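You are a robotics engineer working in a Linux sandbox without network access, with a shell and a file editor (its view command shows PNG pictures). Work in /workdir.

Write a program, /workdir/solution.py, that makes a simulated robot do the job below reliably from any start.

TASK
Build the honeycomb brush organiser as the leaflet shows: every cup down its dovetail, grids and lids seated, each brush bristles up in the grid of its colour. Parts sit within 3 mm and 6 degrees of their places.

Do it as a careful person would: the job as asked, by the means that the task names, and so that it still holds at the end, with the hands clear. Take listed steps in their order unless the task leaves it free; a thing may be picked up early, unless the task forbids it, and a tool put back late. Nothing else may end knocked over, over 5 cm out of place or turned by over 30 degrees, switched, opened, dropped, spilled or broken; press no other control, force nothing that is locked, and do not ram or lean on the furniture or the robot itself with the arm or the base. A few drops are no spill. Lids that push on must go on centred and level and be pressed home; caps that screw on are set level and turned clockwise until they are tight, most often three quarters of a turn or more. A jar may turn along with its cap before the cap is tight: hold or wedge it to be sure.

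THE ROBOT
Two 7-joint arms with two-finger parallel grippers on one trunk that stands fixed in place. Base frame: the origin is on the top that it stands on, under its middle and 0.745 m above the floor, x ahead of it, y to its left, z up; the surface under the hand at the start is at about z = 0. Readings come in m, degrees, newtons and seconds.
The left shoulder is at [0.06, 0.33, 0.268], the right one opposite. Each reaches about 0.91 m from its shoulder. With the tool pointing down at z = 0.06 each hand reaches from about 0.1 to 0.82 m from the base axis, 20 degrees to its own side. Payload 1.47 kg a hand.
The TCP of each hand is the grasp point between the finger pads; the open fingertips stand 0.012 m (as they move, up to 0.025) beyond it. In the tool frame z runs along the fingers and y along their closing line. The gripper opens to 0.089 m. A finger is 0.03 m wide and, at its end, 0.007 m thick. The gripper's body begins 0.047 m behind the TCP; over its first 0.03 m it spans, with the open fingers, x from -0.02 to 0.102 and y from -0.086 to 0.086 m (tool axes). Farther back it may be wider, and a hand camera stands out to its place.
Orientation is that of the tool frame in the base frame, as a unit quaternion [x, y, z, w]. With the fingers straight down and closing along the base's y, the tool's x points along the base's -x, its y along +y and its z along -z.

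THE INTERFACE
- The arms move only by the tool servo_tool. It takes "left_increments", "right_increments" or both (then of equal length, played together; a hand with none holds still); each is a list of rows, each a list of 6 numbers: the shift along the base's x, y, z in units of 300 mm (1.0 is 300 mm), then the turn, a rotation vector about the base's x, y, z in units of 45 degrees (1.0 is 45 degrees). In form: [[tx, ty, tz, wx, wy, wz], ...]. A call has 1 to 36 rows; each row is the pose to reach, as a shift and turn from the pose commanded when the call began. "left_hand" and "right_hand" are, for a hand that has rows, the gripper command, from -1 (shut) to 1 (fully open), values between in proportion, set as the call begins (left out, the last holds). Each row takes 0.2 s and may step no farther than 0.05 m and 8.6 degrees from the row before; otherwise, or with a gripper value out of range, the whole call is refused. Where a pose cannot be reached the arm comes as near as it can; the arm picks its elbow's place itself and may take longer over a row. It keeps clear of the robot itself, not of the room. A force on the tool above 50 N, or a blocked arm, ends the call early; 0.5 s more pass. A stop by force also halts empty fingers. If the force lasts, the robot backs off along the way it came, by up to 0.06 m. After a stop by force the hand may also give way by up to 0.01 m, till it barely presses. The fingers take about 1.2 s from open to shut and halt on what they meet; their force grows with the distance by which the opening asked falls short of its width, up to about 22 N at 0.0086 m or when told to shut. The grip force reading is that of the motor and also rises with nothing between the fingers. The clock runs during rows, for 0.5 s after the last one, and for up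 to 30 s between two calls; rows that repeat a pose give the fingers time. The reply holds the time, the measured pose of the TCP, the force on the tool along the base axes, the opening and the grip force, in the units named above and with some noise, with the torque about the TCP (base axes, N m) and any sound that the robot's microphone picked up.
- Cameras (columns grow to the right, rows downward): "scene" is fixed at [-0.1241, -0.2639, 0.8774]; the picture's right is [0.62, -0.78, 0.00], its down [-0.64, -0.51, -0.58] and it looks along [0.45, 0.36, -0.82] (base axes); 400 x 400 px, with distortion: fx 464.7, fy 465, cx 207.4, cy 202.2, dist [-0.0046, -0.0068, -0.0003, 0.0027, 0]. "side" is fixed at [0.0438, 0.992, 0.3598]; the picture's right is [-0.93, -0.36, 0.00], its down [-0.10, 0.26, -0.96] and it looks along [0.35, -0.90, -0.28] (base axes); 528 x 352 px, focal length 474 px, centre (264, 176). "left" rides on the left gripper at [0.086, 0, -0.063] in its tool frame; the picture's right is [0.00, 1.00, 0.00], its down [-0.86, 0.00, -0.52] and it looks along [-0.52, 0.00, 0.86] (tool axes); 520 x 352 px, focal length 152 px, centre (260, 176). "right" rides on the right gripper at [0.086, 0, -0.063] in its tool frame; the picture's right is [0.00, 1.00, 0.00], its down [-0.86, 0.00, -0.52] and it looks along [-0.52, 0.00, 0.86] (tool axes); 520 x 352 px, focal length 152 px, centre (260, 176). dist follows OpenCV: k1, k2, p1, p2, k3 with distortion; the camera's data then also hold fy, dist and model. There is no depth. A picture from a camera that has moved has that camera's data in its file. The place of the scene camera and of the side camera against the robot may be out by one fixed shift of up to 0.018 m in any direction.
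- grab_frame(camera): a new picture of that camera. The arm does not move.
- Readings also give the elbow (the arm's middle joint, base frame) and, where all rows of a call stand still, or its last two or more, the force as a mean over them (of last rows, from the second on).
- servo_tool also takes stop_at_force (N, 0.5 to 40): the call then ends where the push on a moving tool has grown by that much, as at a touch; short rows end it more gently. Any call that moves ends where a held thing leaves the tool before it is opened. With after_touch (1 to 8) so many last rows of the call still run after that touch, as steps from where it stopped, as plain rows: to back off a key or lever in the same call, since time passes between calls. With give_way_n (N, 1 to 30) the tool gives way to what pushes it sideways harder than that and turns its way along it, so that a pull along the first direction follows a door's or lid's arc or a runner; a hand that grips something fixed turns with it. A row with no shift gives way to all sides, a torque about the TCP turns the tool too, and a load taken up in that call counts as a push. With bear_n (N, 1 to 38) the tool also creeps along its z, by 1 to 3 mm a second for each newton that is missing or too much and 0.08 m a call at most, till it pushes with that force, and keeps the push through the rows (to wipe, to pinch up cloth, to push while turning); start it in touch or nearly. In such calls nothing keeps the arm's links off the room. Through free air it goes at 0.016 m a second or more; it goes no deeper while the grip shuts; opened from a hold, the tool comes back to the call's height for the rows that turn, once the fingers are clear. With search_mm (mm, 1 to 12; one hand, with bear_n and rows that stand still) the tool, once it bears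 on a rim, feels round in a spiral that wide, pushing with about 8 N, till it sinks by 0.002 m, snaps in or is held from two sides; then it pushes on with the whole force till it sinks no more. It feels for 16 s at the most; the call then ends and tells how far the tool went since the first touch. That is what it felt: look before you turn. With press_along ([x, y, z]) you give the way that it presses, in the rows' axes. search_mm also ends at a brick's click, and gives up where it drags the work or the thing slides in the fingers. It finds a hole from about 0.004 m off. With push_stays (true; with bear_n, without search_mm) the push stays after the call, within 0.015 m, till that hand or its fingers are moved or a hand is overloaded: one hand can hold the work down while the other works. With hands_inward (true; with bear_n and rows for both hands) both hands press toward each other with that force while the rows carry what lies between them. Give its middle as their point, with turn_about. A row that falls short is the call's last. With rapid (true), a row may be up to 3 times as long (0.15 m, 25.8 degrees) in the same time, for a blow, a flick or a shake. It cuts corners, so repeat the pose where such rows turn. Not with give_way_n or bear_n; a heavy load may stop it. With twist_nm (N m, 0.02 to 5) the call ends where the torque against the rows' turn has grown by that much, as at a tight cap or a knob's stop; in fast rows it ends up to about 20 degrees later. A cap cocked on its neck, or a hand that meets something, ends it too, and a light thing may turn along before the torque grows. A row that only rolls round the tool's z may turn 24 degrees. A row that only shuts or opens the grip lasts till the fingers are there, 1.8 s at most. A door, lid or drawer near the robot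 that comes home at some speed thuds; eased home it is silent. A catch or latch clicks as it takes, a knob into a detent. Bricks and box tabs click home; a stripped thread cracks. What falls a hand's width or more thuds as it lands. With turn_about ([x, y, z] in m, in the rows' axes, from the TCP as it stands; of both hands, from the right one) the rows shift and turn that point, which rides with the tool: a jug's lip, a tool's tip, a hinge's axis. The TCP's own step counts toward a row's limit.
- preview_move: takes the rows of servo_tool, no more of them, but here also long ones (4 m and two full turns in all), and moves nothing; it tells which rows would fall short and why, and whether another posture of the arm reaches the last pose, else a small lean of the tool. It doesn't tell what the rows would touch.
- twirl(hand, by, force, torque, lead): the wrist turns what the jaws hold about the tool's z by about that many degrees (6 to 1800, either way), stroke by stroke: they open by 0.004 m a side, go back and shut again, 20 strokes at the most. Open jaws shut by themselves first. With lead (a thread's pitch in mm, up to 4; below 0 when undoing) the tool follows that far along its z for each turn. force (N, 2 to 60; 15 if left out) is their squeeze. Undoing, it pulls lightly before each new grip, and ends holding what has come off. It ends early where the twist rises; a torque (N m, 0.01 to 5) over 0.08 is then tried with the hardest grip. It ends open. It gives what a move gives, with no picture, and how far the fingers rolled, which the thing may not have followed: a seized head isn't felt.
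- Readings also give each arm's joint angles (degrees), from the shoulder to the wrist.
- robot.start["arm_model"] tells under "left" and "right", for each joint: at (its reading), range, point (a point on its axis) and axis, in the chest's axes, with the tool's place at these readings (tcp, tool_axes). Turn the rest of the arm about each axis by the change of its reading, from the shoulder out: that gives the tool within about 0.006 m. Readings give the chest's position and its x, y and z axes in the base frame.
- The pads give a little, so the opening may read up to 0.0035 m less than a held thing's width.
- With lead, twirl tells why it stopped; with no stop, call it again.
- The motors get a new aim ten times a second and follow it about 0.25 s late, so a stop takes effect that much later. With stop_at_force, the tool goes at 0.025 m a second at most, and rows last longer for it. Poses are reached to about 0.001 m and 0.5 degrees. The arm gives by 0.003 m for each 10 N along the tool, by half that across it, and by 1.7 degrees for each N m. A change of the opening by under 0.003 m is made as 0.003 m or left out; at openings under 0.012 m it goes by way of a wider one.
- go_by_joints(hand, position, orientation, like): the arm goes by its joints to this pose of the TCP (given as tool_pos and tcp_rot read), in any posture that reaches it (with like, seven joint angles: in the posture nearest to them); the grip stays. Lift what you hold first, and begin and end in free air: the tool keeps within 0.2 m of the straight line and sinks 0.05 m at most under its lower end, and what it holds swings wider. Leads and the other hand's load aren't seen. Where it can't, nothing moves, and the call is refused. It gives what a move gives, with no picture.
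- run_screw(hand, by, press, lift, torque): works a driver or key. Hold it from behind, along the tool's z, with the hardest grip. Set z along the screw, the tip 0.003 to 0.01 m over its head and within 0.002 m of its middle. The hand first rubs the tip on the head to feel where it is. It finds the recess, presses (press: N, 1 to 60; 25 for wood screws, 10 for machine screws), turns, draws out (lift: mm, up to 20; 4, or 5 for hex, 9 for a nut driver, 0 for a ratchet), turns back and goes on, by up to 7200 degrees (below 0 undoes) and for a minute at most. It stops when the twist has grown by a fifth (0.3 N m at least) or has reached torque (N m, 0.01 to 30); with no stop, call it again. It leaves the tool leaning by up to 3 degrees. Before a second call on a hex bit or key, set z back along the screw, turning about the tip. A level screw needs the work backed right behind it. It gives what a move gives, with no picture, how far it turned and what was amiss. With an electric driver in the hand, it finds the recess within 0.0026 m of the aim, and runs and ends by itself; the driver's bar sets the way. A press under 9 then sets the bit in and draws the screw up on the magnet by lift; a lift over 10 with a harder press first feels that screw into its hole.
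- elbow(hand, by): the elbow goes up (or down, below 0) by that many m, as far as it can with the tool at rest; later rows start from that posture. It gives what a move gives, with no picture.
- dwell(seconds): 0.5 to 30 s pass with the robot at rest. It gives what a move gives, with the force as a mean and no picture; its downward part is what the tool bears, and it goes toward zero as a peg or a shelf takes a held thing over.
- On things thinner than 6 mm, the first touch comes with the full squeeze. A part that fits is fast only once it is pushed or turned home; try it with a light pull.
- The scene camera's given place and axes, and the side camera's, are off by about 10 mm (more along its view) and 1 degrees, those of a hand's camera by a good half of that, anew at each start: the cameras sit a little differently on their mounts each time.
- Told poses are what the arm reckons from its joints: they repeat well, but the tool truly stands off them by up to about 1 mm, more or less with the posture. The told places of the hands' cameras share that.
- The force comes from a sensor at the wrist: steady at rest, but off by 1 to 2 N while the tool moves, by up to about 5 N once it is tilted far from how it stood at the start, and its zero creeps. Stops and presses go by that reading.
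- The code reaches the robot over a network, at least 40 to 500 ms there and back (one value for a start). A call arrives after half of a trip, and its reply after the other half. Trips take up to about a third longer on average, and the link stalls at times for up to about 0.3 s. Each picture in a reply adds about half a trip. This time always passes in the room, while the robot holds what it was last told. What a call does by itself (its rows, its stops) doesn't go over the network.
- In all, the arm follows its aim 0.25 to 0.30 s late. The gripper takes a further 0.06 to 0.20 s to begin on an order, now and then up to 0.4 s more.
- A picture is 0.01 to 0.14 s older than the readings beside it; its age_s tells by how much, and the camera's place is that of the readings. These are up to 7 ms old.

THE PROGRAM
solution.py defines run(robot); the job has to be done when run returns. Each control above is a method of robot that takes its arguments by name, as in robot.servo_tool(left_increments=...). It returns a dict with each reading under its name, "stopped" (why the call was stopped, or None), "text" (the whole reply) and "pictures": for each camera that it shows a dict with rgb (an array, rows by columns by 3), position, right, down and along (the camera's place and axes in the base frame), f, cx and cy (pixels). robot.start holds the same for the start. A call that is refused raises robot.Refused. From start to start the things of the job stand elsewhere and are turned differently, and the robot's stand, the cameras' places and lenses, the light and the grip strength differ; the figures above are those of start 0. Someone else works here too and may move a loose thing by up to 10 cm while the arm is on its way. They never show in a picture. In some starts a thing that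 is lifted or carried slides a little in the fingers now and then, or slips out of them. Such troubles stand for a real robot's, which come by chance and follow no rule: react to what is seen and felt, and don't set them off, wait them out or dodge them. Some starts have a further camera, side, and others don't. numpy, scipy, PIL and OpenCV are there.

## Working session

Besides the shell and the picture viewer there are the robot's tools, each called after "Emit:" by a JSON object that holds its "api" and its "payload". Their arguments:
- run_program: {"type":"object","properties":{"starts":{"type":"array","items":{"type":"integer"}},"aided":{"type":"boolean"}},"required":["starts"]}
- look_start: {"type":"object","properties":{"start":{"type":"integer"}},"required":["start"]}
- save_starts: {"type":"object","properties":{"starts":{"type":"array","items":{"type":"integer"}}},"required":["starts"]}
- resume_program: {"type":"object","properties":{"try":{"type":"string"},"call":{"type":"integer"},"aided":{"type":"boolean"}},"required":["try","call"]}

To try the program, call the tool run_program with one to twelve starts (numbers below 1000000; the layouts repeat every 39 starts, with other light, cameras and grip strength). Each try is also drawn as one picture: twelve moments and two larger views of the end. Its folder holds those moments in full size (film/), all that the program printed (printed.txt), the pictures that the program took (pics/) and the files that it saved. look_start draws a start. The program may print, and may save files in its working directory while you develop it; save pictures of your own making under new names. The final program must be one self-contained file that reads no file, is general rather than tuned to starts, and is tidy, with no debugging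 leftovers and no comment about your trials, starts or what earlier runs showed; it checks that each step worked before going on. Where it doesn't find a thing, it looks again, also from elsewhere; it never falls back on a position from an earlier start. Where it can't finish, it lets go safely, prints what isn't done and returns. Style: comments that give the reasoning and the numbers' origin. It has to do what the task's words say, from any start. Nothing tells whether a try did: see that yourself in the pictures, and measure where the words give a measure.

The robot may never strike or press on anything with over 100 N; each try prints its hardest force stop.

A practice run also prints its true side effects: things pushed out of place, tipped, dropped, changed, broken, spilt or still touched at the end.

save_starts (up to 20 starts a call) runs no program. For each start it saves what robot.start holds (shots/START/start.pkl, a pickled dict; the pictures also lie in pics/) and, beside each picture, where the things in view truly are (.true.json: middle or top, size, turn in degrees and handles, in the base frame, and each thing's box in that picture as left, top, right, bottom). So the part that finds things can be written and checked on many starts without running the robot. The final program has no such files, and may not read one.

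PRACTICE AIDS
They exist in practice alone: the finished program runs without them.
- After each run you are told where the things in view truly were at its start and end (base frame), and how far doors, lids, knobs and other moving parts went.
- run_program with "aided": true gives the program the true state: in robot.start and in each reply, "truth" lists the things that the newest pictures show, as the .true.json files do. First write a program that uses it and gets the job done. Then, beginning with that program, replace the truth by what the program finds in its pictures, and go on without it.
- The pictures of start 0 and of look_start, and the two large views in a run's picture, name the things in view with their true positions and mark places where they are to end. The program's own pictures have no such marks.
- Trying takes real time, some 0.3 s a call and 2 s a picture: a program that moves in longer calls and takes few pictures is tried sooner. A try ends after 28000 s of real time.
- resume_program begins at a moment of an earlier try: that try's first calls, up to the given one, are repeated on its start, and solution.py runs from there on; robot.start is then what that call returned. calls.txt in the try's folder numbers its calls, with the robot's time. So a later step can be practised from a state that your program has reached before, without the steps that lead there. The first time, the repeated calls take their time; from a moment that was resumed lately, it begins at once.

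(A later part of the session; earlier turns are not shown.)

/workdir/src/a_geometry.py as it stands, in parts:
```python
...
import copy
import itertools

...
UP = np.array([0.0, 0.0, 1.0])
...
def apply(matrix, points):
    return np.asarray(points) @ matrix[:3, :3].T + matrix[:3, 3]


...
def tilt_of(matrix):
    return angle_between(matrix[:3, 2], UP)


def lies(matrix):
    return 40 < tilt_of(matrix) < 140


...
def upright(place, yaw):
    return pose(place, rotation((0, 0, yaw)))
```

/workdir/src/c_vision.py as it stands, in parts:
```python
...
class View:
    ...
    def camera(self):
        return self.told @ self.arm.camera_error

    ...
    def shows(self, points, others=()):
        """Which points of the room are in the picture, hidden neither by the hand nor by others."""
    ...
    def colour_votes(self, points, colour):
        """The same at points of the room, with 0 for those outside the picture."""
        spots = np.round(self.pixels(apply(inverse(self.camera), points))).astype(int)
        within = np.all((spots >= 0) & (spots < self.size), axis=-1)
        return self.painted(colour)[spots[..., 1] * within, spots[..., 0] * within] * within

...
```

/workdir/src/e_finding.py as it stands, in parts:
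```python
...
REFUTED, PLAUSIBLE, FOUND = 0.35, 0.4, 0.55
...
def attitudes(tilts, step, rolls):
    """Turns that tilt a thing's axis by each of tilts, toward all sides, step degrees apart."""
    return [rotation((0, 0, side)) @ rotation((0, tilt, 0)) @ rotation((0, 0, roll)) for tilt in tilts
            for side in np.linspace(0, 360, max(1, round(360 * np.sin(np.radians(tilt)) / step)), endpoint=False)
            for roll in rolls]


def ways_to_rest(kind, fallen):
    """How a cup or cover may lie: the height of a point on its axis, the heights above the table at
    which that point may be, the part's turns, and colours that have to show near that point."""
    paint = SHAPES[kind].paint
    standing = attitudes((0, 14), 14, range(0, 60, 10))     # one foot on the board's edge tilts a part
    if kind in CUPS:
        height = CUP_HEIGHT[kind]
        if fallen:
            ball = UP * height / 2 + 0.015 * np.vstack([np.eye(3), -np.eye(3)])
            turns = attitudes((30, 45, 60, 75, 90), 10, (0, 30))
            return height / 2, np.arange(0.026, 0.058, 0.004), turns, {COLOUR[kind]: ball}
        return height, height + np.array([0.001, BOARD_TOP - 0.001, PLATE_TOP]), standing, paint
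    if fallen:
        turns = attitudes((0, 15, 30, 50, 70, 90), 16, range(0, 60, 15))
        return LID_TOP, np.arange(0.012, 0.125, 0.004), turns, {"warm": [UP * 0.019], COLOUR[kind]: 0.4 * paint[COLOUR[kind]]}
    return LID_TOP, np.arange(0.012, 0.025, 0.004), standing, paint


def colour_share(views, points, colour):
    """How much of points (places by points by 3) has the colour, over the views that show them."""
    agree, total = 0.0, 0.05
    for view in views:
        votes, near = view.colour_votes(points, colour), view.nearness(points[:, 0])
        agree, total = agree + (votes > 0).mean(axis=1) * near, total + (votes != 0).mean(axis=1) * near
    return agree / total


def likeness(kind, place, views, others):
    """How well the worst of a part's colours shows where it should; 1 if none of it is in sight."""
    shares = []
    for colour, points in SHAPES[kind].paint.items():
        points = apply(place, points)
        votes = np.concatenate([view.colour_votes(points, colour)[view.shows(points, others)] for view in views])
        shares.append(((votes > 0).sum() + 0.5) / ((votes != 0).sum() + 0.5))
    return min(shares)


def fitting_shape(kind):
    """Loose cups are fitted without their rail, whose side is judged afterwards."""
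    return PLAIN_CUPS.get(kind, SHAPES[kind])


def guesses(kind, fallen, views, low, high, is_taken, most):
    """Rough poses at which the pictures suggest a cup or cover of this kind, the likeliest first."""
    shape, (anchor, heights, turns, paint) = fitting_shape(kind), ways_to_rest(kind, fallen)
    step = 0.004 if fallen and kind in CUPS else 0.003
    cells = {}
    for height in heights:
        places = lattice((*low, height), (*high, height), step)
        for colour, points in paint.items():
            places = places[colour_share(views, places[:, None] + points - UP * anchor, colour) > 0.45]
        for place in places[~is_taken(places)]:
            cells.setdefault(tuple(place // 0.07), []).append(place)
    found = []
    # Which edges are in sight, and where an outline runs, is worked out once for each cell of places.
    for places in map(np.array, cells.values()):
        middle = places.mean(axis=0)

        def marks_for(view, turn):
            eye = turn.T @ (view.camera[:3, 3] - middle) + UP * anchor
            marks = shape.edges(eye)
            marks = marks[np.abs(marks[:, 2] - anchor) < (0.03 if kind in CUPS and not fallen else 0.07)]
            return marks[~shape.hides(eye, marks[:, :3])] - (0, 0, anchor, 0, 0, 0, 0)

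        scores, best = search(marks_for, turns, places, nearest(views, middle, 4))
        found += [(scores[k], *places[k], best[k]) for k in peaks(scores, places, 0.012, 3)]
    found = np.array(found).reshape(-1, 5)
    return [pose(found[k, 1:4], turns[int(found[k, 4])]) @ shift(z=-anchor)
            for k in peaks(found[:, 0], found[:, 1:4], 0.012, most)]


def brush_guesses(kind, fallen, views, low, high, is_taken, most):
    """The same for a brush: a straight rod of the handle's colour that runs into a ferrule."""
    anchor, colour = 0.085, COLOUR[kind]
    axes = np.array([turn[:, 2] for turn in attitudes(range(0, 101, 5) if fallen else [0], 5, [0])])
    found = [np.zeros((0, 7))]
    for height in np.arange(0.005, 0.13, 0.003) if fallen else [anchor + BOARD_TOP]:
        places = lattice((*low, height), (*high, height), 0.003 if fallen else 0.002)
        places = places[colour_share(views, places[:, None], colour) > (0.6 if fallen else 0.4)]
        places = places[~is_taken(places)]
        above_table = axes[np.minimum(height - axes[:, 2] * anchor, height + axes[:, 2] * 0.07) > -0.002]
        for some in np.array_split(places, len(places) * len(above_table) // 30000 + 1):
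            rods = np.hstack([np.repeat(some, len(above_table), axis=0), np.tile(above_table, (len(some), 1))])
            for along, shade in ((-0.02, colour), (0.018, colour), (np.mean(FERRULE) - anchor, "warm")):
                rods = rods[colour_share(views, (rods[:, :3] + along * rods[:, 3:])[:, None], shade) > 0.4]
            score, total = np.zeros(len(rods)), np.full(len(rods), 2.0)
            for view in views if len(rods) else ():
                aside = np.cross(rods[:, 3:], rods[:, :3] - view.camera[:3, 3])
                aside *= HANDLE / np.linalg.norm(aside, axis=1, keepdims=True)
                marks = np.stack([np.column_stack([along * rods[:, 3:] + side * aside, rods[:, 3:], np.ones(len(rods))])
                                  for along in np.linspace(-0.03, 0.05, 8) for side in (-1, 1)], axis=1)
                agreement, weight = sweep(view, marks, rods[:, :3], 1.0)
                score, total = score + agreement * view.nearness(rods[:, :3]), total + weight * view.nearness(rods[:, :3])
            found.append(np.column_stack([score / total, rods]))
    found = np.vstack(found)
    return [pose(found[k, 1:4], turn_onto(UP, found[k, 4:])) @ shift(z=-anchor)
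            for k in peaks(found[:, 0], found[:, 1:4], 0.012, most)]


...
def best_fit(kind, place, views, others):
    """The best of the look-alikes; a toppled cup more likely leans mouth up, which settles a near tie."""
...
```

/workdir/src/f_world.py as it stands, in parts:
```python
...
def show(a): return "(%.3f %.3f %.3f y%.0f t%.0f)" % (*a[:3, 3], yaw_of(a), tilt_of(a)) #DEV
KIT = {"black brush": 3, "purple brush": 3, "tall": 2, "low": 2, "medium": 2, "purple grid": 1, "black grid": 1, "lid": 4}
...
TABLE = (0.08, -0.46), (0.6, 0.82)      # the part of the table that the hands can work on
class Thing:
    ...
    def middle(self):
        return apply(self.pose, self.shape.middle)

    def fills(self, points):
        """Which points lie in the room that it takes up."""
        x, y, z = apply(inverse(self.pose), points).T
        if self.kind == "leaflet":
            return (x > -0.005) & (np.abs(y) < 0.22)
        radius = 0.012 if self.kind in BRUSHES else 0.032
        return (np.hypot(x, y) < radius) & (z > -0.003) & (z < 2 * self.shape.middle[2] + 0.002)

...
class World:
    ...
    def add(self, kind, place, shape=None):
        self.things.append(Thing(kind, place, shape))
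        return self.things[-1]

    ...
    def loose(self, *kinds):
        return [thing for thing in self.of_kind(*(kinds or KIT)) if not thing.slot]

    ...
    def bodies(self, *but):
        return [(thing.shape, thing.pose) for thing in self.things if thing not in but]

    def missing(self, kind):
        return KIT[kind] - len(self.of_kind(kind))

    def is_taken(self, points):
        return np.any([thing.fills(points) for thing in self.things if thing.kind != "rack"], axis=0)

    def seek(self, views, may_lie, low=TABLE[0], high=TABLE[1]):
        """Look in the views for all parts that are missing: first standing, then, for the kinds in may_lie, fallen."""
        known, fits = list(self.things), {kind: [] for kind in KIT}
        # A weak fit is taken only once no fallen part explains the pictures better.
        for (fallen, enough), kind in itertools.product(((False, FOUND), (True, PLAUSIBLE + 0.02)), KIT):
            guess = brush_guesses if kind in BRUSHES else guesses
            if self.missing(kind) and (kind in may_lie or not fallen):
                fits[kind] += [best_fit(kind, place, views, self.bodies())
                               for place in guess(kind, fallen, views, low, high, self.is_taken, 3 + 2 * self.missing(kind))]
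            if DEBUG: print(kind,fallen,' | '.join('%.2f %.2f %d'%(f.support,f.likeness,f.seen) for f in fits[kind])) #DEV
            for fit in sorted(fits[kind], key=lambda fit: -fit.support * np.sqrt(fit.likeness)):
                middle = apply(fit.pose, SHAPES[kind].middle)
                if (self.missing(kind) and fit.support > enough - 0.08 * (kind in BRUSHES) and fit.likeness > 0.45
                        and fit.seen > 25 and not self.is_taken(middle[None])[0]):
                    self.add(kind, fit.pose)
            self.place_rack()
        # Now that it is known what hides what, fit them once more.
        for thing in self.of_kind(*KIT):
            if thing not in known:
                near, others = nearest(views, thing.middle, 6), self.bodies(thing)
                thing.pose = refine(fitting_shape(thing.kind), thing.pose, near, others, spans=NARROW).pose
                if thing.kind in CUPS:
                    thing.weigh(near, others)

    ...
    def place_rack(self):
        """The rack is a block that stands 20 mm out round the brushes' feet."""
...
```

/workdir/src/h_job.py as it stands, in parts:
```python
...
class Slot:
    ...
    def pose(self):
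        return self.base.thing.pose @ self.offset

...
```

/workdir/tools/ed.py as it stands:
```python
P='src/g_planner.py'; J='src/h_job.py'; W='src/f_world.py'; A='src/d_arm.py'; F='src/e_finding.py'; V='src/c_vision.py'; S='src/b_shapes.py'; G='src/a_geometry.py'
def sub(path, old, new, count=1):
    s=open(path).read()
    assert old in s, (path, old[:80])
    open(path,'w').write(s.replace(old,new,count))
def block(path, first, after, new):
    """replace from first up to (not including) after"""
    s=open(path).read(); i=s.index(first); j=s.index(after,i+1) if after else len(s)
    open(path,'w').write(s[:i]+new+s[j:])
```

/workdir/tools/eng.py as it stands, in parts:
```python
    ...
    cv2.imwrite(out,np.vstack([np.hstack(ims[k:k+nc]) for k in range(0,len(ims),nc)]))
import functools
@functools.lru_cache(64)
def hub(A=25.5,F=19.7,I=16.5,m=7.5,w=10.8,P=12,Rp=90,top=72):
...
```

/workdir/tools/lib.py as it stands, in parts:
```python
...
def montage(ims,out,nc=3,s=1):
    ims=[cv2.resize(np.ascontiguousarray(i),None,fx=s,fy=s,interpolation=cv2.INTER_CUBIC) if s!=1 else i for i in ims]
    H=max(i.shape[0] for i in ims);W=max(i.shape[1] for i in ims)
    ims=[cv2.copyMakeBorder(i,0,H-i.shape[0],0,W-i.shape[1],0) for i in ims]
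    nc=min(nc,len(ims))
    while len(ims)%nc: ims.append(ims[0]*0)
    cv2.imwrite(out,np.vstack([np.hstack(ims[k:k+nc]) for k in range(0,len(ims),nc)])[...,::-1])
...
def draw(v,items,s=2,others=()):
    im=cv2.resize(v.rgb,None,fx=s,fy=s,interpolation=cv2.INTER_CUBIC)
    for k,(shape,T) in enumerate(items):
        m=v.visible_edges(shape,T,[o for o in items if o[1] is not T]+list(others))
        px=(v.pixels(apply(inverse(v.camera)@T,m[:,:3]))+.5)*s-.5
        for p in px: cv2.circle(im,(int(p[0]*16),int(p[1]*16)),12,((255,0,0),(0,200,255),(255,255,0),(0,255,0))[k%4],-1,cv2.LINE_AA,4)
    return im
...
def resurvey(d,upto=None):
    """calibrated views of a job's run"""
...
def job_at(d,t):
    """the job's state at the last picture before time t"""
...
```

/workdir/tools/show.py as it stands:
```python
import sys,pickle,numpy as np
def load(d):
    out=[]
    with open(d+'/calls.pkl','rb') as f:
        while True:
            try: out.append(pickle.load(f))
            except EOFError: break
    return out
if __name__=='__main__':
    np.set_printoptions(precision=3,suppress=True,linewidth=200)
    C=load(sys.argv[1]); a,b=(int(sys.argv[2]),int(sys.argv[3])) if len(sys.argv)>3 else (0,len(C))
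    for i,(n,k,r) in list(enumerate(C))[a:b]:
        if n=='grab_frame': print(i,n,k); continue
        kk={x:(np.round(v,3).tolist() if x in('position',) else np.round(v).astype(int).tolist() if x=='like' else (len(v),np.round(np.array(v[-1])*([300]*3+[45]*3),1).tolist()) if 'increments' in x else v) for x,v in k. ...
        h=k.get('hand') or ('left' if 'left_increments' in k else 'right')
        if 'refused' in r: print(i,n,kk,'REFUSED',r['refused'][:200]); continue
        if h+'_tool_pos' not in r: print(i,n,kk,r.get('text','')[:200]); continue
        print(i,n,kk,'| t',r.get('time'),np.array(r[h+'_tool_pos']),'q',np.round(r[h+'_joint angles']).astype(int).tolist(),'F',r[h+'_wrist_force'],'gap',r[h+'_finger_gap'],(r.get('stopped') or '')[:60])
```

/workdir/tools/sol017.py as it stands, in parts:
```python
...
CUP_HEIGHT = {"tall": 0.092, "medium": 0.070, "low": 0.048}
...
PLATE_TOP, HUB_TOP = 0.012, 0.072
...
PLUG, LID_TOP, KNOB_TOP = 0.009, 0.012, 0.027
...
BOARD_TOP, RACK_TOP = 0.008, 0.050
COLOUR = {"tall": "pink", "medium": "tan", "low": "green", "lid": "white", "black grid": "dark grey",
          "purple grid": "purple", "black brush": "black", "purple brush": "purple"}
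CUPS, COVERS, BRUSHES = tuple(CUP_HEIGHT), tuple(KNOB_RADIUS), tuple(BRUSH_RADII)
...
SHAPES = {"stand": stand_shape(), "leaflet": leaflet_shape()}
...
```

```bash
cd /workdir && ./py - <<'EOF'
from ed import *
block(F,'def ways_to_rest','def brush_guesses','''def ways_to_rest(kind, fallen):
    """How a cup or cover may lie. Each way is the height of a point on its axis, the heights above the
    table at which that point may be, the part's turns, and colours that have to show near that point."""
    paint, colour = SHAPES[kind].paint, COLOUR[kind]
    standing = attitudes((0, 14), 14, range(0, 60, 10))     # one foot on the board's edge tilts a part
    if kind in CUPS:
        height = CUP_HEIGHT[kind]
        if fallen:
            ball = UP * height / 2 + 0.015 * np.vstack([np.eye(3), -np.eye(3)])
            return [(height / 2, np.arange(0.026, 0.058, 0.004), attitudes((30, 45, 60, 75, 90), 10, (0, 30)), {colour: ball})]
        return [(height, height + np.array([0.001, BOARD_TOP - 0.001, PLATE_TOP]), standing, paint)]
    if not fallen:
        return [(LID_TOP, np.arange(0.012, 0.025, 0.004), standing, paint)]
    # A fallen cover may lie on the organiser. On its back, it rests on its knob alone or on that and an edge.
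    aslant = attitudes((0, 15, 30, 50, 70, 90), 16, range(0, 60, 15))
    over = attitudes([141], 12, [0]) + attitudes([180], 12, range(0, 60, 10))
    return [(LID_TOP, np.arange(0.012, 0.125, 0.004), aslant, {"warm": [UP * 0.019], colour: 0.4 * paint[colour]}),
            (0, 0.026 + np.array([0, BOARD_TOP]), over, {colour: paint[colour] * (0.4, 0.4, 0)})]


def fitting_shape_placeholder
''') if False else None
s=open(F).read()
a=s.index('def ways_to_rest'); b=s.index('def colour_share')
s=s[:a]+'''def ways_to_rest(kind, fallen):
    """How a cup or cover may lie. Each way is the height of a point on its axis, the heights above the
    table at which that point may be, the part's turns, and colours that have to show near that point."""
    paint, colour = SHAPES[kind].paint, COLOUR[kind]
    standing = attitudes((0, 14), 14, range(0, 60, 10))     # one foot on the board's edge tilts a part
    if kind in CUPS:
        height = CUP_HEIGHT[kind]
        if fallen:
            ball = UP * height / 2 + 0.015 * np.vstack([np.eye(3), -np.eye(3)])
            return [(height / 2, np.arange(0.026, 0.058, 0.004), attitudes((30, 45, 60, 75, 90), 10, (0, 30)), {colour: ball})]
        return [(height, height + np.array([0.001, BOARD_TOP - 0.001, PLATE_TOP]), standing, paint)]
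    if not fallen:
        return [(LID_TOP, np.arange(0.012, 0.025, 0.004), standing, paint)]
    # A fallen cover may lie on the organiser. On its back, it rests on its knob alone or on that and an edge.
    aslant = attitudes((0, 15, 30, 50, 70, 90), 16, range(0, 60, 15))
    over = attitudes([141], 12, [0]) + attitudes([180], 12, range(0, 60, 10))
    return [(LID_TOP, np.arange(0.012, 0.125, 0.004), aslant, {"warm": [UP * 0.019], colour: 0.4 * paint[colour]}),
            (0, 0.026 + np.array([0, BOARD_TOP]), over, {colour: paint[colour] * (0.4, 0.4, 0)})]


'''+s[b:]
open(F,'w').write(s)
sub(F,'''def guesses(kind, fallen, views, low, high, is_taken, most):
    """Rough poses at which the pictures suggest a cup or cover of this kind, the likeliest first."""
    shape, (anchor, heights, turns, paint) = fitting_shape(kind), ways_to_rest(kind, fallen)
    step''','''def guesses(kind, fallen, *search_terms):
    """Rough poses at which the pictures suggest a part of this kind."""
    if kind in BRUSHES:
        return brush_guesses(kind, fallen, *search_terms)
    return [place for way in ways_to_rest(kind, fallen) for place in body_guesses(kind, fallen, way, *search_terms)]


def body_guesses(kind, fallen, way, views, low, high, is_taken, most):
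    """The likeliest poses of a cup or cover that rests in one way, between the corners low and high."""
    shape, (anchor, heights, turns, paint) = fitting_shape(kind), way
    step''')
sub(W,'''            guess = brush_guesses if kind in BRUSHES else guesses
''','')
sub(W,'for place in guess(kind, fallen,','for place in guesses(kind, fallen,')
sub(W,"print(kind,fallen,' | '.join('%.2f %.2f %d'%(f.support,f.likeness,f.seen) for f in fits[kind]))","fits[kind] and print(kind,fallen,' | '.join('%.2f %.2f %d %s%s'%(f.support,f.likeness,f.seen,show(f.pose),'' if self.bears(kind,f.pose) else 'X') for f in sorted(fits[kind],key=lambda f:-f.support)[:5]))")
sub(W,'''                        and fit.seen > 25 and not self.is_taken(middle[None])[0]):''','''                        and fit.seen > 25 and not self.is_taken(middle[None])[0] and self.bears(kind, fit.pose)):''')
sub(W,'''    def seek(self''','''    def bears(self, kind, place):
        """Whether a part could rest like that: on the table, a board or another thing, and not within the rack."""
        skin = apply(place, SHAPES[kind].skin)
        if self.rack and kind not in BRUSHES and self.rack.fills(skin).mean() > 0.05:
            return False
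        carriers = spatial.cKDTree(np.vstack([thing.skin for thing in self.things if thing.kind != "leaflet"]))
        return skin[:, 2].min() < BOARD_TOP + 0.006 or carriers.query(skin)[0].min() < 0.006

    def seek(self''')
sub(W,'''        radius = 0.012 if''','''        if self.kind == "rack":
            return np.all(np.abs([x, y, z]).T < self.shape.skin.max(axis=0) - 0.004, axis=1)
        radius = 0.012 if''')
EOF
cat > tools/refind.py <<'EOF'
from lib import *
import time
# refind.py DIR t0 t1 [table]: repeat a search with the pictures between these times
d=sys.argv[1]; t0,t1=map(float,sys.argv[2:4]); C,A,V,stand=resurvey(d); V=[v for v in V if t0<=v.t<=t1]
J=job_at(d,V[0].t+.01); W=J.world
if J.busy.held: W.things.remove(J.busy.held)
if not W.rack:
    J0=job_at(d,140); 
    if J0.world.rack: W.rack=J0.world.rack; W.things.append(W.rack)
for th in W.loose():
    if not W.bears(th.kind,th.pose) or (th.kind in COVERS and tilt_of(th.pose)>45): W.things.remove(th)
DEBUG=True; t=time.process_time(); old=list(W.things); print('views',len(V),'missing',[k for k in KIT if W.missing(k)])
c=np.mean([v.camera[:2,3] for v in V],0)
if len(sys.argv)>4: W.seek(V,KIT)
else: W.seek(V,KIT,np.maximum(c-.15,TABLE[0]),np.minimum(c+.15,TABLE[1]))
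print('FOUND',[(th.kind,show(th.pose)) for th in W.things if th not in old],'cpu %.0f'%(time.process_time()-t))
items=[(th.shape,th.pose) for th in W.things if th not in old]
montage([draw(v,items,2)[50:600,220:820] for v in V[:4]],'v/a.png',2)
EOF
grep -n " world\|INDUCED\|slipped" runs/024_start8/printed.txt | cut -c1-40 | sed -n 4,14p; ./py tools/refind.py runs/024_start17 580 588.5
```

```text
135:The part has slipped out of the fing
140:302 world stand(0.367 0.126 0.000 y-
185:404 world stand(0.366 0.126 0.000 y-
299:INDUCED lid 0.86 (0.378 0.026 0.207 
301:The part has slipped out of the fing
306:609 world stand(0.366 0.126 0.000 y-
342:705 world stand(0.367 0.126 0.000 y-
352:758 world stand(0.367 0.126 0.000 y-
368:820 world stand(0.367 0.126 0.000 y-
374:866 world stand(0.367 0.126 0.000 y-
380:895 world stand(0.367 0.126 0.000 y-
views 4 missing ['lid']
FOUND [] cpu 13
```

View /workdir/v/a.png

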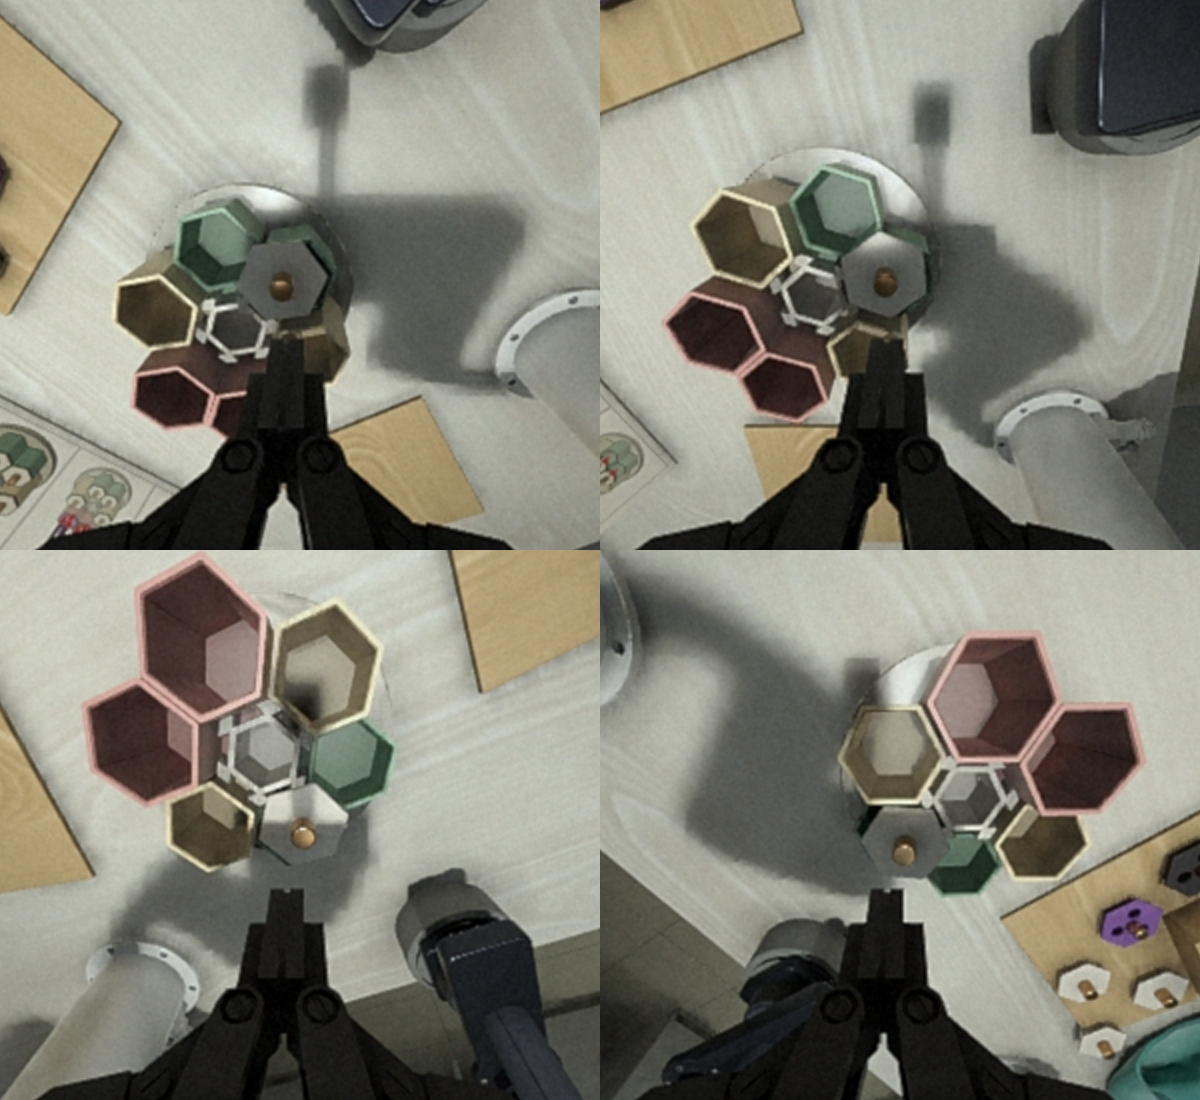

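```bash
cd /workdir && sed -i 's/^DEBUG=True;/import lib; lib.DEBUG=True;/' tools/refind.py && ./py tools/refind.py runs/024_start17 580 588.5; ./py tools/refind.py runs/024_start8 598 609.5;  ./py tools/refind.py runs/024_start8 710 758.5 table; sed -n 60,112p src/c_vision.py; ./py - <<'EOF'
from lib import *
C,A,V,stand=resurvey('runs/024_start17'); V=[v for v in V if 580<=v.t<=588.5]
P=pose((.182,.078,.0615)); pts=apply(P,SHAPES['lid'].paint['white'])
for v in V:
    print(v.colour_votes(pts,'white'),v.colour_votes(apply(P,SHAPES['lid'].paint['warm']),'warm'), v.colour_votes(pts,'dark grey'))
EOF
```

```text
views 4 missing ['lid']
lid False 0.37 0.20 70 (0.197 0.165 0.012 y-130 t14) | 0.36 0.20 60 (0.213 0.158 0.006 y57 t12) | 0.29 0.20 82 (0.214 0.176 0.016 y-100 t18) | 0.25 0.11 113 (0.253 -0.004 0.018 y60 t16) | 0.22 0.38 176 (0.206 -0.093 0.004 y146 t17)
lid True 0.55 0.08 42 (0.310 0.195 0.060 y82 t48)X | 0.51 0.23 26 (0.319 0.199 0.052 y84 t51)X | 0.51 0.23 24 (0.294 0.199 0.059 y84 t50)X | 0.48 0.08 79 (0.334 -0.049 0.013 y-39 t69) | 0.44 0.85 28 (0.312 0.176 0.075 y116 t56)X
FOUND [] cpu 13
views 4 missing ['lid']
lid False 0.72 1.00 7 (0.337 0.202 -0.002 y157 t16) | 0.68 1.00 13 (0.340 0.194 0.007 y85 t12) | 0.41 1.00 15 (0.349 0.206 0.011 y-158 t8) | 0.35 0.20 46 (0.292 0.102 0.002 y-176 t24) | 0.22 0.33 170 (0.425 -0.077 -0.005 y-83 t7)
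lid True 0.72 1.00 7 (0.337 0.202 -0.002 y157 t16) | 0.68 1.00 13 (0.340 0.194 0.007 y85 t12) | 0.54 0.20 18 (0.527 0.177 0.032 y164 t134) | 0.53 0.87 34 (0.525 0.153 0.032 y2 t164) | 0.52 0.14 83 (0.324 -0.043 0.008 y-44 t72)
FOUND [] cpu 22
views 6 missing ['lid']
lid False 0.34 0.56 81 (0.388 0.041 0.012 y141 t15) | 0.33 0.88 76 (0.371 0.038 0.013 y61 t14) | 0.31 0.88 69 (0.357 0.043 0.009 y57 t11) | 0.21 0.34 261 (0.420 -0.082 0.003 y150 t19) | 0.19 0.34 257 (0.426 -0.081 -0.003 y150 t10)
lid True 0.68 0.05 120 (0.360 -0.106 0.033 y-75 t141) | 0.55 0.20 24 (0.538 0.117 0.113 y141 t68)X | 0.54 0.33 30 (0.540 0.097 0.047 y155 t66)X | 0.51 0.11 42 (0.389 0.042 0.032 y-59 t138) | 0.47 0.05 123 (0.363 -0.118 0.020 y123 t144)
FOUND [] cpu 21
        return points[..., :2] / np.maximum(points[..., 2:], 1e-3) * self.focal + self.centre

    def shows(self, points, others=()):
        """Which points of the room are in the picture, hidden neither by the hand nor by others."""
        camera = self.camera
        local = apply(inverse(camera), points)
        spots = self.pixels(local)
        clear = (local[:, 2] > 0.02) & np.all((spots > 3) & (spots < self.size - 4), axis=1)
        for shape, place in [(self.hand, self.tool), *others]:
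            if not clear.any():
                break
            back = inverse(place)
            eye, ends = apply(back, camera[:3, 3]), apply(back, points[clear])
            rays = ends - eye
            share = np.clip(rays @ (shape.middle - eye) / (rays * rays).sum(axis=1), 0, 1)
            if np.linalg.norm(eye + rays * share[:, None] - shape.middle, axis=1).min() < shape.reach:
                clear[clear] = ~shape.hides(eye, ends)
        return clear

    def tones_at(self, points):
        spots = self.pixels(apply(inverse(self.camera), points))
        return cv2.remap(self.tones, np.float32(spots[None]), None, cv2.INTER_LINEAR, borderMode=cv2.BORDER_REPLICATE)[0]

    def visible_edges(self, shape, place, others=()):
        marks = shape.edges(apply(inverse(place), self.camera[:3, 3]))
        return marks[self.shows(apply(place, marks[:, :3]), [(shape, place), *others])]

    def match(self, marks, to_camera, span):
        """Look across each mark, span pixels either way, for the picture's edge.

        Gives the edge's offset, how clear it is (0 to 1), the mark's weight, and how the
        offset changes with the twelve numbers of to_camera.
        """
        points = apply(to_camera, marks[:, :3])
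        spots = self.pixels(points)
        along = self.pixels(points + marks[:, 3:6] @ to_camera[:3, :3].T * 1e-3) - spots
        scale = np.linalg.norm(along, axis=1) + 1e-9
        along /= scale[:, None]
        across = along[:, ::-1] * (1, -1)
        steps = np.arange(-span - 1, span + 1.01, 0.5)
        line = spots[:, None] + across[:, None] * steps[:, None]
        profile = sum(cv2.remap(self.tones, (line + k * along[:, None]).astype(np.float32), None, cv2.INTER_CUBIC,
                                borderMode=cv2.BORDER_REPLICATE) for k in (-1, 0, 1)) / 3
        slope = np.linalg.norm(profile[:, 2:] - profile[:, :-2], axis=2)
        before, here, after = slope[:, :-2], slope[:, 1:-1], slope[:, 2:]
        offsets = steps[2:-2] + 0.25 * (after - before) / np.maximum(2 * here - before - after, 1e-6)
        # Grain alone gives slopes of about 2 a pixel; an edge counts half at 6.
        clarity = ((here >= before) & (here > after)) * here ** 2 / (here ** 2 + 6.0 ** 2)
        best = np.arange(len(marks)), (clarity * np.exp(-2 * (steps[2:-2] / span) ** 2)).argmax(axis=1)
        depth = np.maximum(points[:, 2:], 1e-3)
        rate = np.hstack([across, -(across * points[:, :2]).sum(axis=1, keepdims=True) / depth]) * self.focal / depth
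        rate = rate[:, :, None] * np.hstack([marks[:, :3], np.ones((len(marks), 1))])[:, None]
        # Marks are about 4 mm apart: those that crowd closer than 3 pixels share their weight.
[1 1 1 1 1 1] [1 1] [1 1 1 1 1 1]
[1 1 1 1 1 1] [1 1] [ 1  1  1  1 -1  1]
[1 1 1 1 1 1] [1 1] [-1  1  1  1  1 -1]
[1 1 1 1 1 1] [1 1] [1 1 1 1 1 1]
```

```bash
cd /workdir && ./py - <<'EOF'
from lib import *
import lib
d='runs/024_start17'; C,A,V,stand=resurvey(d); V=[v for v in V if 580<=v.t<=588.5]; J=job_at(d,V[0].t+.01); W=J.world
op=lib.peaks
def pk(scores,places,apart,most):
    r=op(scores,places,apart,most)
    if most>3: print([(round(scores[k],2),places[k].round(3).tolist()) for k in op(scores,places,apart,14)])
    return r
lib.peaks=pk
g=guesses('lid',True,V,np.array([.08,-.05]),np.array([.33,.24]),W.is_taken,5)
for yaw in (-68,-53):
  f=best_fit('lid',upright((.182,.078,.0615),yaw),V,W.bodies()); print(f.support,f.seen,f.likeness,show(f.pose),W.is_taken(apply(f.pose,SHAPES['lid'].middle)[None]))
P=np.array([[.182,.078,.0735]]); print(W.is_taken(P),[ (t.kind,t.fills(P)) for t in W.things if t.fills(P)[0]])
EOF
```

```text
[(np.float64(0.41), [0.321, 0.207, 0.06]), (np.float64(0.41), [0.315, 0.216, 0.052]), (np.float64(0.4), [0.321, 0.237, 0.028]), (np.float64(0.4), [0.318, 0.198, 0.072]), (np.float64(0.4), [0.315, 0.228, 0.04]), (np.float64(0.39), [0.3, 0.204, 0.068]), (np.float64(0.39), [0.312, 0.183, 0.088]), (np.float64(0.38), [0.21, 0.126, 0.088]), (np.float64(0.36), [0.279, 0.234, 0.044]), (np.float64(0.35), [0.279, 0.222, 0.056]), (np.float64(0.35), [0.276, 0.213, 0.068]), (np.float64(0.33), [0.179, 0.079, 0.072]), (np.float64(0.32), [0.155, 0.085, 0.124]), (np.float64(0.3), [0.234, 0.085, 0.1])]
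[(np.float64(0.3), [0.158, 0.21, 0.026]), (np.float64(0.22), [0.213, 0.207, 0.034]), (np.float64(0.21), [0.252, 0.159, 0.034]), (np.float64(0.21), [0.249, 0.168, 0.026]), (np.float64(0.21), [0.315, 0.213, 0.026]), (np.float64(0.21), [0.143, 0.031, 0.034]), (np.float64(0.2), [0.167, 0.21, 0.034]), (np.float64(0.2), [0.155, 0.222, 0.026]), (np.float64(0.2), [0.303, 0.219, 0.026]), (np.float64(0.19), [0.08, 0.144, 0.034]), (np.float64(0.19), [0.173, 0.177, 0.026]), (np.float64(0.18), [0.306, 0.21, 0.034]), (np.float64(0.18), [0.083, 0.237, 0.034]), (np.float64(0.17), [0.095, 0.24, 0.034])]
0.7394745386577711 205.65332631867977 1.0 (0.183 0.078 0.062 y-69 t6) [False]
0.7395257547488326 205.64934496616974 1.0 (0.183 0.078 0.062 y-69 t6) [False]
[False] []
```

```bash
cd /workdir && ./py - <<'EOF'
from ed import *
s=open(W).read()
a=s.index('    def is_taken'); b=s.index('        # Now that it is known what hides what')
s=s[:a]+'''    def rules_out(self, kind, points):
        """Which points cannot be amid a loose part: those within other things and, for a flat cover, those in mid-air."""
        out = np.any([thing.fills(points) for thing in self.things if thing.kind != "rack" or kind in COVERS], axis=0)
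        if kind in COVERS:
            carriers = spatial.cKDTree(np.vstack([thing.skin for thing in self.things if thing.kind != "leaflet"]))
            out |= (points[:, 2] > BOARD_TOP + 0.032) & np.isinf(carriers.query(points, distance_upper_bound=0.03)[0])
        return out

    def seek(self, views, may_lie, low=TABLE[0], high=TABLE[1]):
        """Look in the views for all parts that are missing: first standing, then, for the kinds in may_lie, fallen."""
        known, fits = list(self.things), {kind: [] for kind in KIT}
        for fallen, kind in itertools.product((False, True), KIT):
            ruled_out = functools.partial(self.rules_out, kind)
            if self.missing(kind) and (kind in may_lie or not fallen):
                most = 3 + 2 * self.missing(kind) + 4 * (fallen and kind in COVERS)
                fits[kind] += [best_fit(kind, place, views, self.bodies())
                               for place in guesses(kind, fallen, views, low, high, ruled_out, most)]
            if DEBUG: fits[kind] and print(kind,fallen,' | '.join('%.2f %.2f %d %s%s'%(f.support,f.likeness,f.seen,show(f.pose),'X'*int(ruled_out(apply(f.pose,SHAPES[kind].middle)[None])[0])) for f in sorted(fits[kind],key=lambda f:-f.support)[:5])) #DEV
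            for fit in sorted(fits[kind], key=lambda fit: -fit.support * np.sqrt(fit.likeness)):
                # A weak fit is taken only once no fallen part explains the pictures better, and never for a
                # cover on edge or on its back: that shows so few edges that a board's corner passes for it.
                weak_will_do = fallen and not (kind in COVERS and lies(fit.pose))
                enough = (PLAUSIBLE + 0.02 if weak_will_do else FOUND) - 0.08 * (kind in BRUSHES)
                if (self.missing(kind) and fit.support > enough and fit.likeness > 0.45 and fit.seen > 25
                        and not ruled_out(apply(fit.pose, SHAPES[kind].middle)[None])[0]):
                    self.add(kind, fit.pose)
            self.place_rack()
'''+s[b:]
open(W,'w').write(s)
sub(W,'self.shape.skin.max(axis=0) - 0.004','self.shape.skin.max(axis=0) + 0.008')
s=open(F).read().replace('is_taken','ruled_out'); open(F,'w').write(s)
sub(F,'''    for colour, points in SHAPES[kind].paint.items():
        points = apply(place, points)
        votes = np.concatenate([view.colour_votes(points, colour)[view.shows(points, others)] for view in views])
        shares.append(((votes > 0).sum() + 0.5) / ((votes != 0).sum() + 0.5))
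''','''    for colour, points in SHAPES[kind].paint.items():
        if colour != "warm" or tilt_of(place) < 110:    # a cover on its back hides its knob
            points = apply(place, points)
            votes = np.concatenate([view.colour_votes(points, colour)[view.shows(points, others)] for view in views])
            shares.append(((votes > 0).sum() + 0.5) / ((votes != 0).sum() + 0.5))
''')
sub(G,'import itertools','import functools\nimport itertools')
EOF
grep -n "def lies" -A4 src/*.py; grep -n "is_taken\|bears" src/*.py tools/*.py; sed -i 's/not W.bears(th.kind,th.pose) or //' tools/refind.py; head -24 src/a_geometry.py
./py tools/refind.py runs/024_start17 580 588.5;  ./py tools/refind.py runs/024_start8 710 820.5 table; ./py tools/refind.py runs/024_start8 598 609.5; grep -n " world\|INDUCED" runs/024_start13/printed.txt | cut -c1-50 | sed -n 4,12p
```

```text
src/a_geometry.py:97:def lies(matrix):
src/a_geometry.py-98-    return 40 < tilt_of(matrix) < 140
src/a_geometry.py-99-
src/a_geometry.py-100-
src/a_geometry.py-101-def yaw_of(matrix):
src/h_job.py:478:        """Lower a cup or cover until it bears, with the tool about at seat. False if it does not enter."""
tools/mc.py:20:        return sp.round_points(sk,.01)>.002 and not W_is_taken(sk) and .1<c[0]<.6 and np.hypot(*(sk-S).T[:2]).min()>.091 and np.hypot(c[0]-.06,abs(c[1])-.33)>.12
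tools/mc.py:21:    def W_is_taken(p): return any(t.fills(p).any() for t in W.things if t is not th and t.kind!='rack') or (W.rack and (np.abs(apply(inverse(W.rack.pose),p)[:,:2])<np.abs(W.rack.shape.skin[:,:2]).max(0)).all(1).any())
tools/refind.py:11:    if not W.bears(th.kind,th.pose) or (th.kind in COVERS and tilt_of(th.pose)>45): W.things.remove(th)
tools/sol017.py:963:def guesses(kind, fallen, views, low, high, is_taken, most):
tools/sol017.py:972:        for place in places[~is_taken(places)]:
tools/sol017.py:992:def brush_guesses(kind, fallen, views, low, high, is_taken, most):
tools/sol017.py:1000:        places = places[~is_taken(places)]
tools/sol017.py:1117:    def is_taken(self, points):
tools/sol017.py:1128:                               for place in guess(kind, fallen, views, low, high, self.is_taken, 3 + 2 * self.missing(kind))]
tools/sol017.py:1133:                        and fit.seen > 25 and not self.is_taken(middle[None])[0]):
tools/sol017.py:1907:        """Lower the part until it bears, with the tool about at seat. False if it does not enter."""
import contextlib
import copy
import functools
import itertools

import cv2
import numpy as np
from scipy import ndimage, optimize, spatial
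from scipy.sparse import csgraph
from scipy.spatial.transform import Rotation

# ----------------------------------------------------------------------------
# Poses: 4 x 4 matrices, lengths in metres, angles in degrees.
# ----------------------------------------------------------------------------
UP = np.array([0.0, 0.0, 1.0])


def wrap(angle, period=360.0):
    return (angle + period / 2) % period - period / 2


def unit(vector):
    return np.asarray(vector, float) / max(np.linalg.norm(vector), 1e-12)

views 4 missing ['lid']
lid False 0.37 0.20 70 (0.197 0.165 0.012 y-130 t14) | 0.36 0.20 60 (0.213 0.158 0.006 y57 t12) | 0.29 0.20 82 (0.214 0.176 0.016 y-100 t18) | 0.25 0.11 113 (0.253 -0.004 0.018 y60 t16) | 0.22 0.38 176 (0.206 -0.093 0.004 y146 t17)
lid True 0.74 1.00 205 (0.183 0.078 0.062 y51 t6) | 0.52 0.28 90 (0.210 0.124 0.076 y59 t10) | 0.52 0.59 101 (0.286 -0.056 -0.006 y-70 t72) | 0.48 0.08 79 (0.334 -0.049 0.013 y-39 t69) | 0.45 0.31 98 (0.230 -0.060 -0.007 y-67 t69)
FOUND [('lid', '(0.183 0.078 0.062 y51 t6)')] cpu 8
views 20 missing ['lid']
lid False 0.27 0.44 79 (0.495 0.736 -0.004 y-92 t16) | 0.22 0.33 93 (0.365 0.783 0.018 y-94 t19) | 0.20 0.52 91 (0.348 0.784 0.014 y-96 t22) | 0.20 0.33 83 (0.347 0.793 0.009 y173 t13) | 0.19 0.34 276 (0.422 -0.083 0.006 y151 t18)
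lid True 0.69 0.97 126 (0.360 -0.106 0.032 y-75 t142) | 0.61 1.00 31 (0.538 0.280 0.032 y64 t147)X | 0.49 0.97 122 (0.353 -0.109 0.032 y-62 t138) | 0.49 0.84 39 (0.102 -0.302 0.019 y35 t136) | 0.47 0.92 129 (0.363 -0.118 0.021 y120 t144)
FOUND [('lid', '(0.360 -0.106 0.032 y-75 t142)')] cpu 37
views 4 missing ['lid']
lid False 0.72 1.00 7 (0.337 0.202 -0.002 y157 t16) | 0.68 1.00 13 (0.340 0.194 0.007 y85 t12) | 0.41 1.00 15 (0.349 0.206 0.011 y-158 t8) | 0.35 0.20 46 (0.292 0.102 0.002 y-176 t24) | 0.22 0.33 170 (0.425 -0.077 -0.005 y-83 t7)
lid True 0.72 1.00 7 (0.337 0.202 -0.002 y157 t16) | 0.68 1.00 13 (0.340 0.194 0.007 y85 t12) | 0.56 0.20 22 (0.533 0.176 0.039 y110 t88) | 0.54 0.78 18 (0.527 0.177 0.032 y164 t134) | 0.53 0.87 34 (0.525 0.153 0.032 y2 t164)X
FOUND [] cpu 10
174:322 world stand(0.343 0.190 0.000 y-111 t0); l
243:INDUCED lid 0.87 (0.298 0.151 0.183 y3 t180)
250:521 world stand(0.343 0.190 0.000 y-111 t0); l
287:INDUCED lid 0.67 (0.280 0.164 0.170 y-160 t180
294:597 world stand(0.343 0.190 0.000 y-111 t0); l
382:739 world stand(0.344 0.190 0.000 y-111 t0); l
422:848 world stand(0.344 0.189 0.000 y-112 t0); l
439:912 world stand(0.344 0.189 0.000 y-112 t0); l
444:952 world stand(0.344 0.189 0.000 y-112 t0); l
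```

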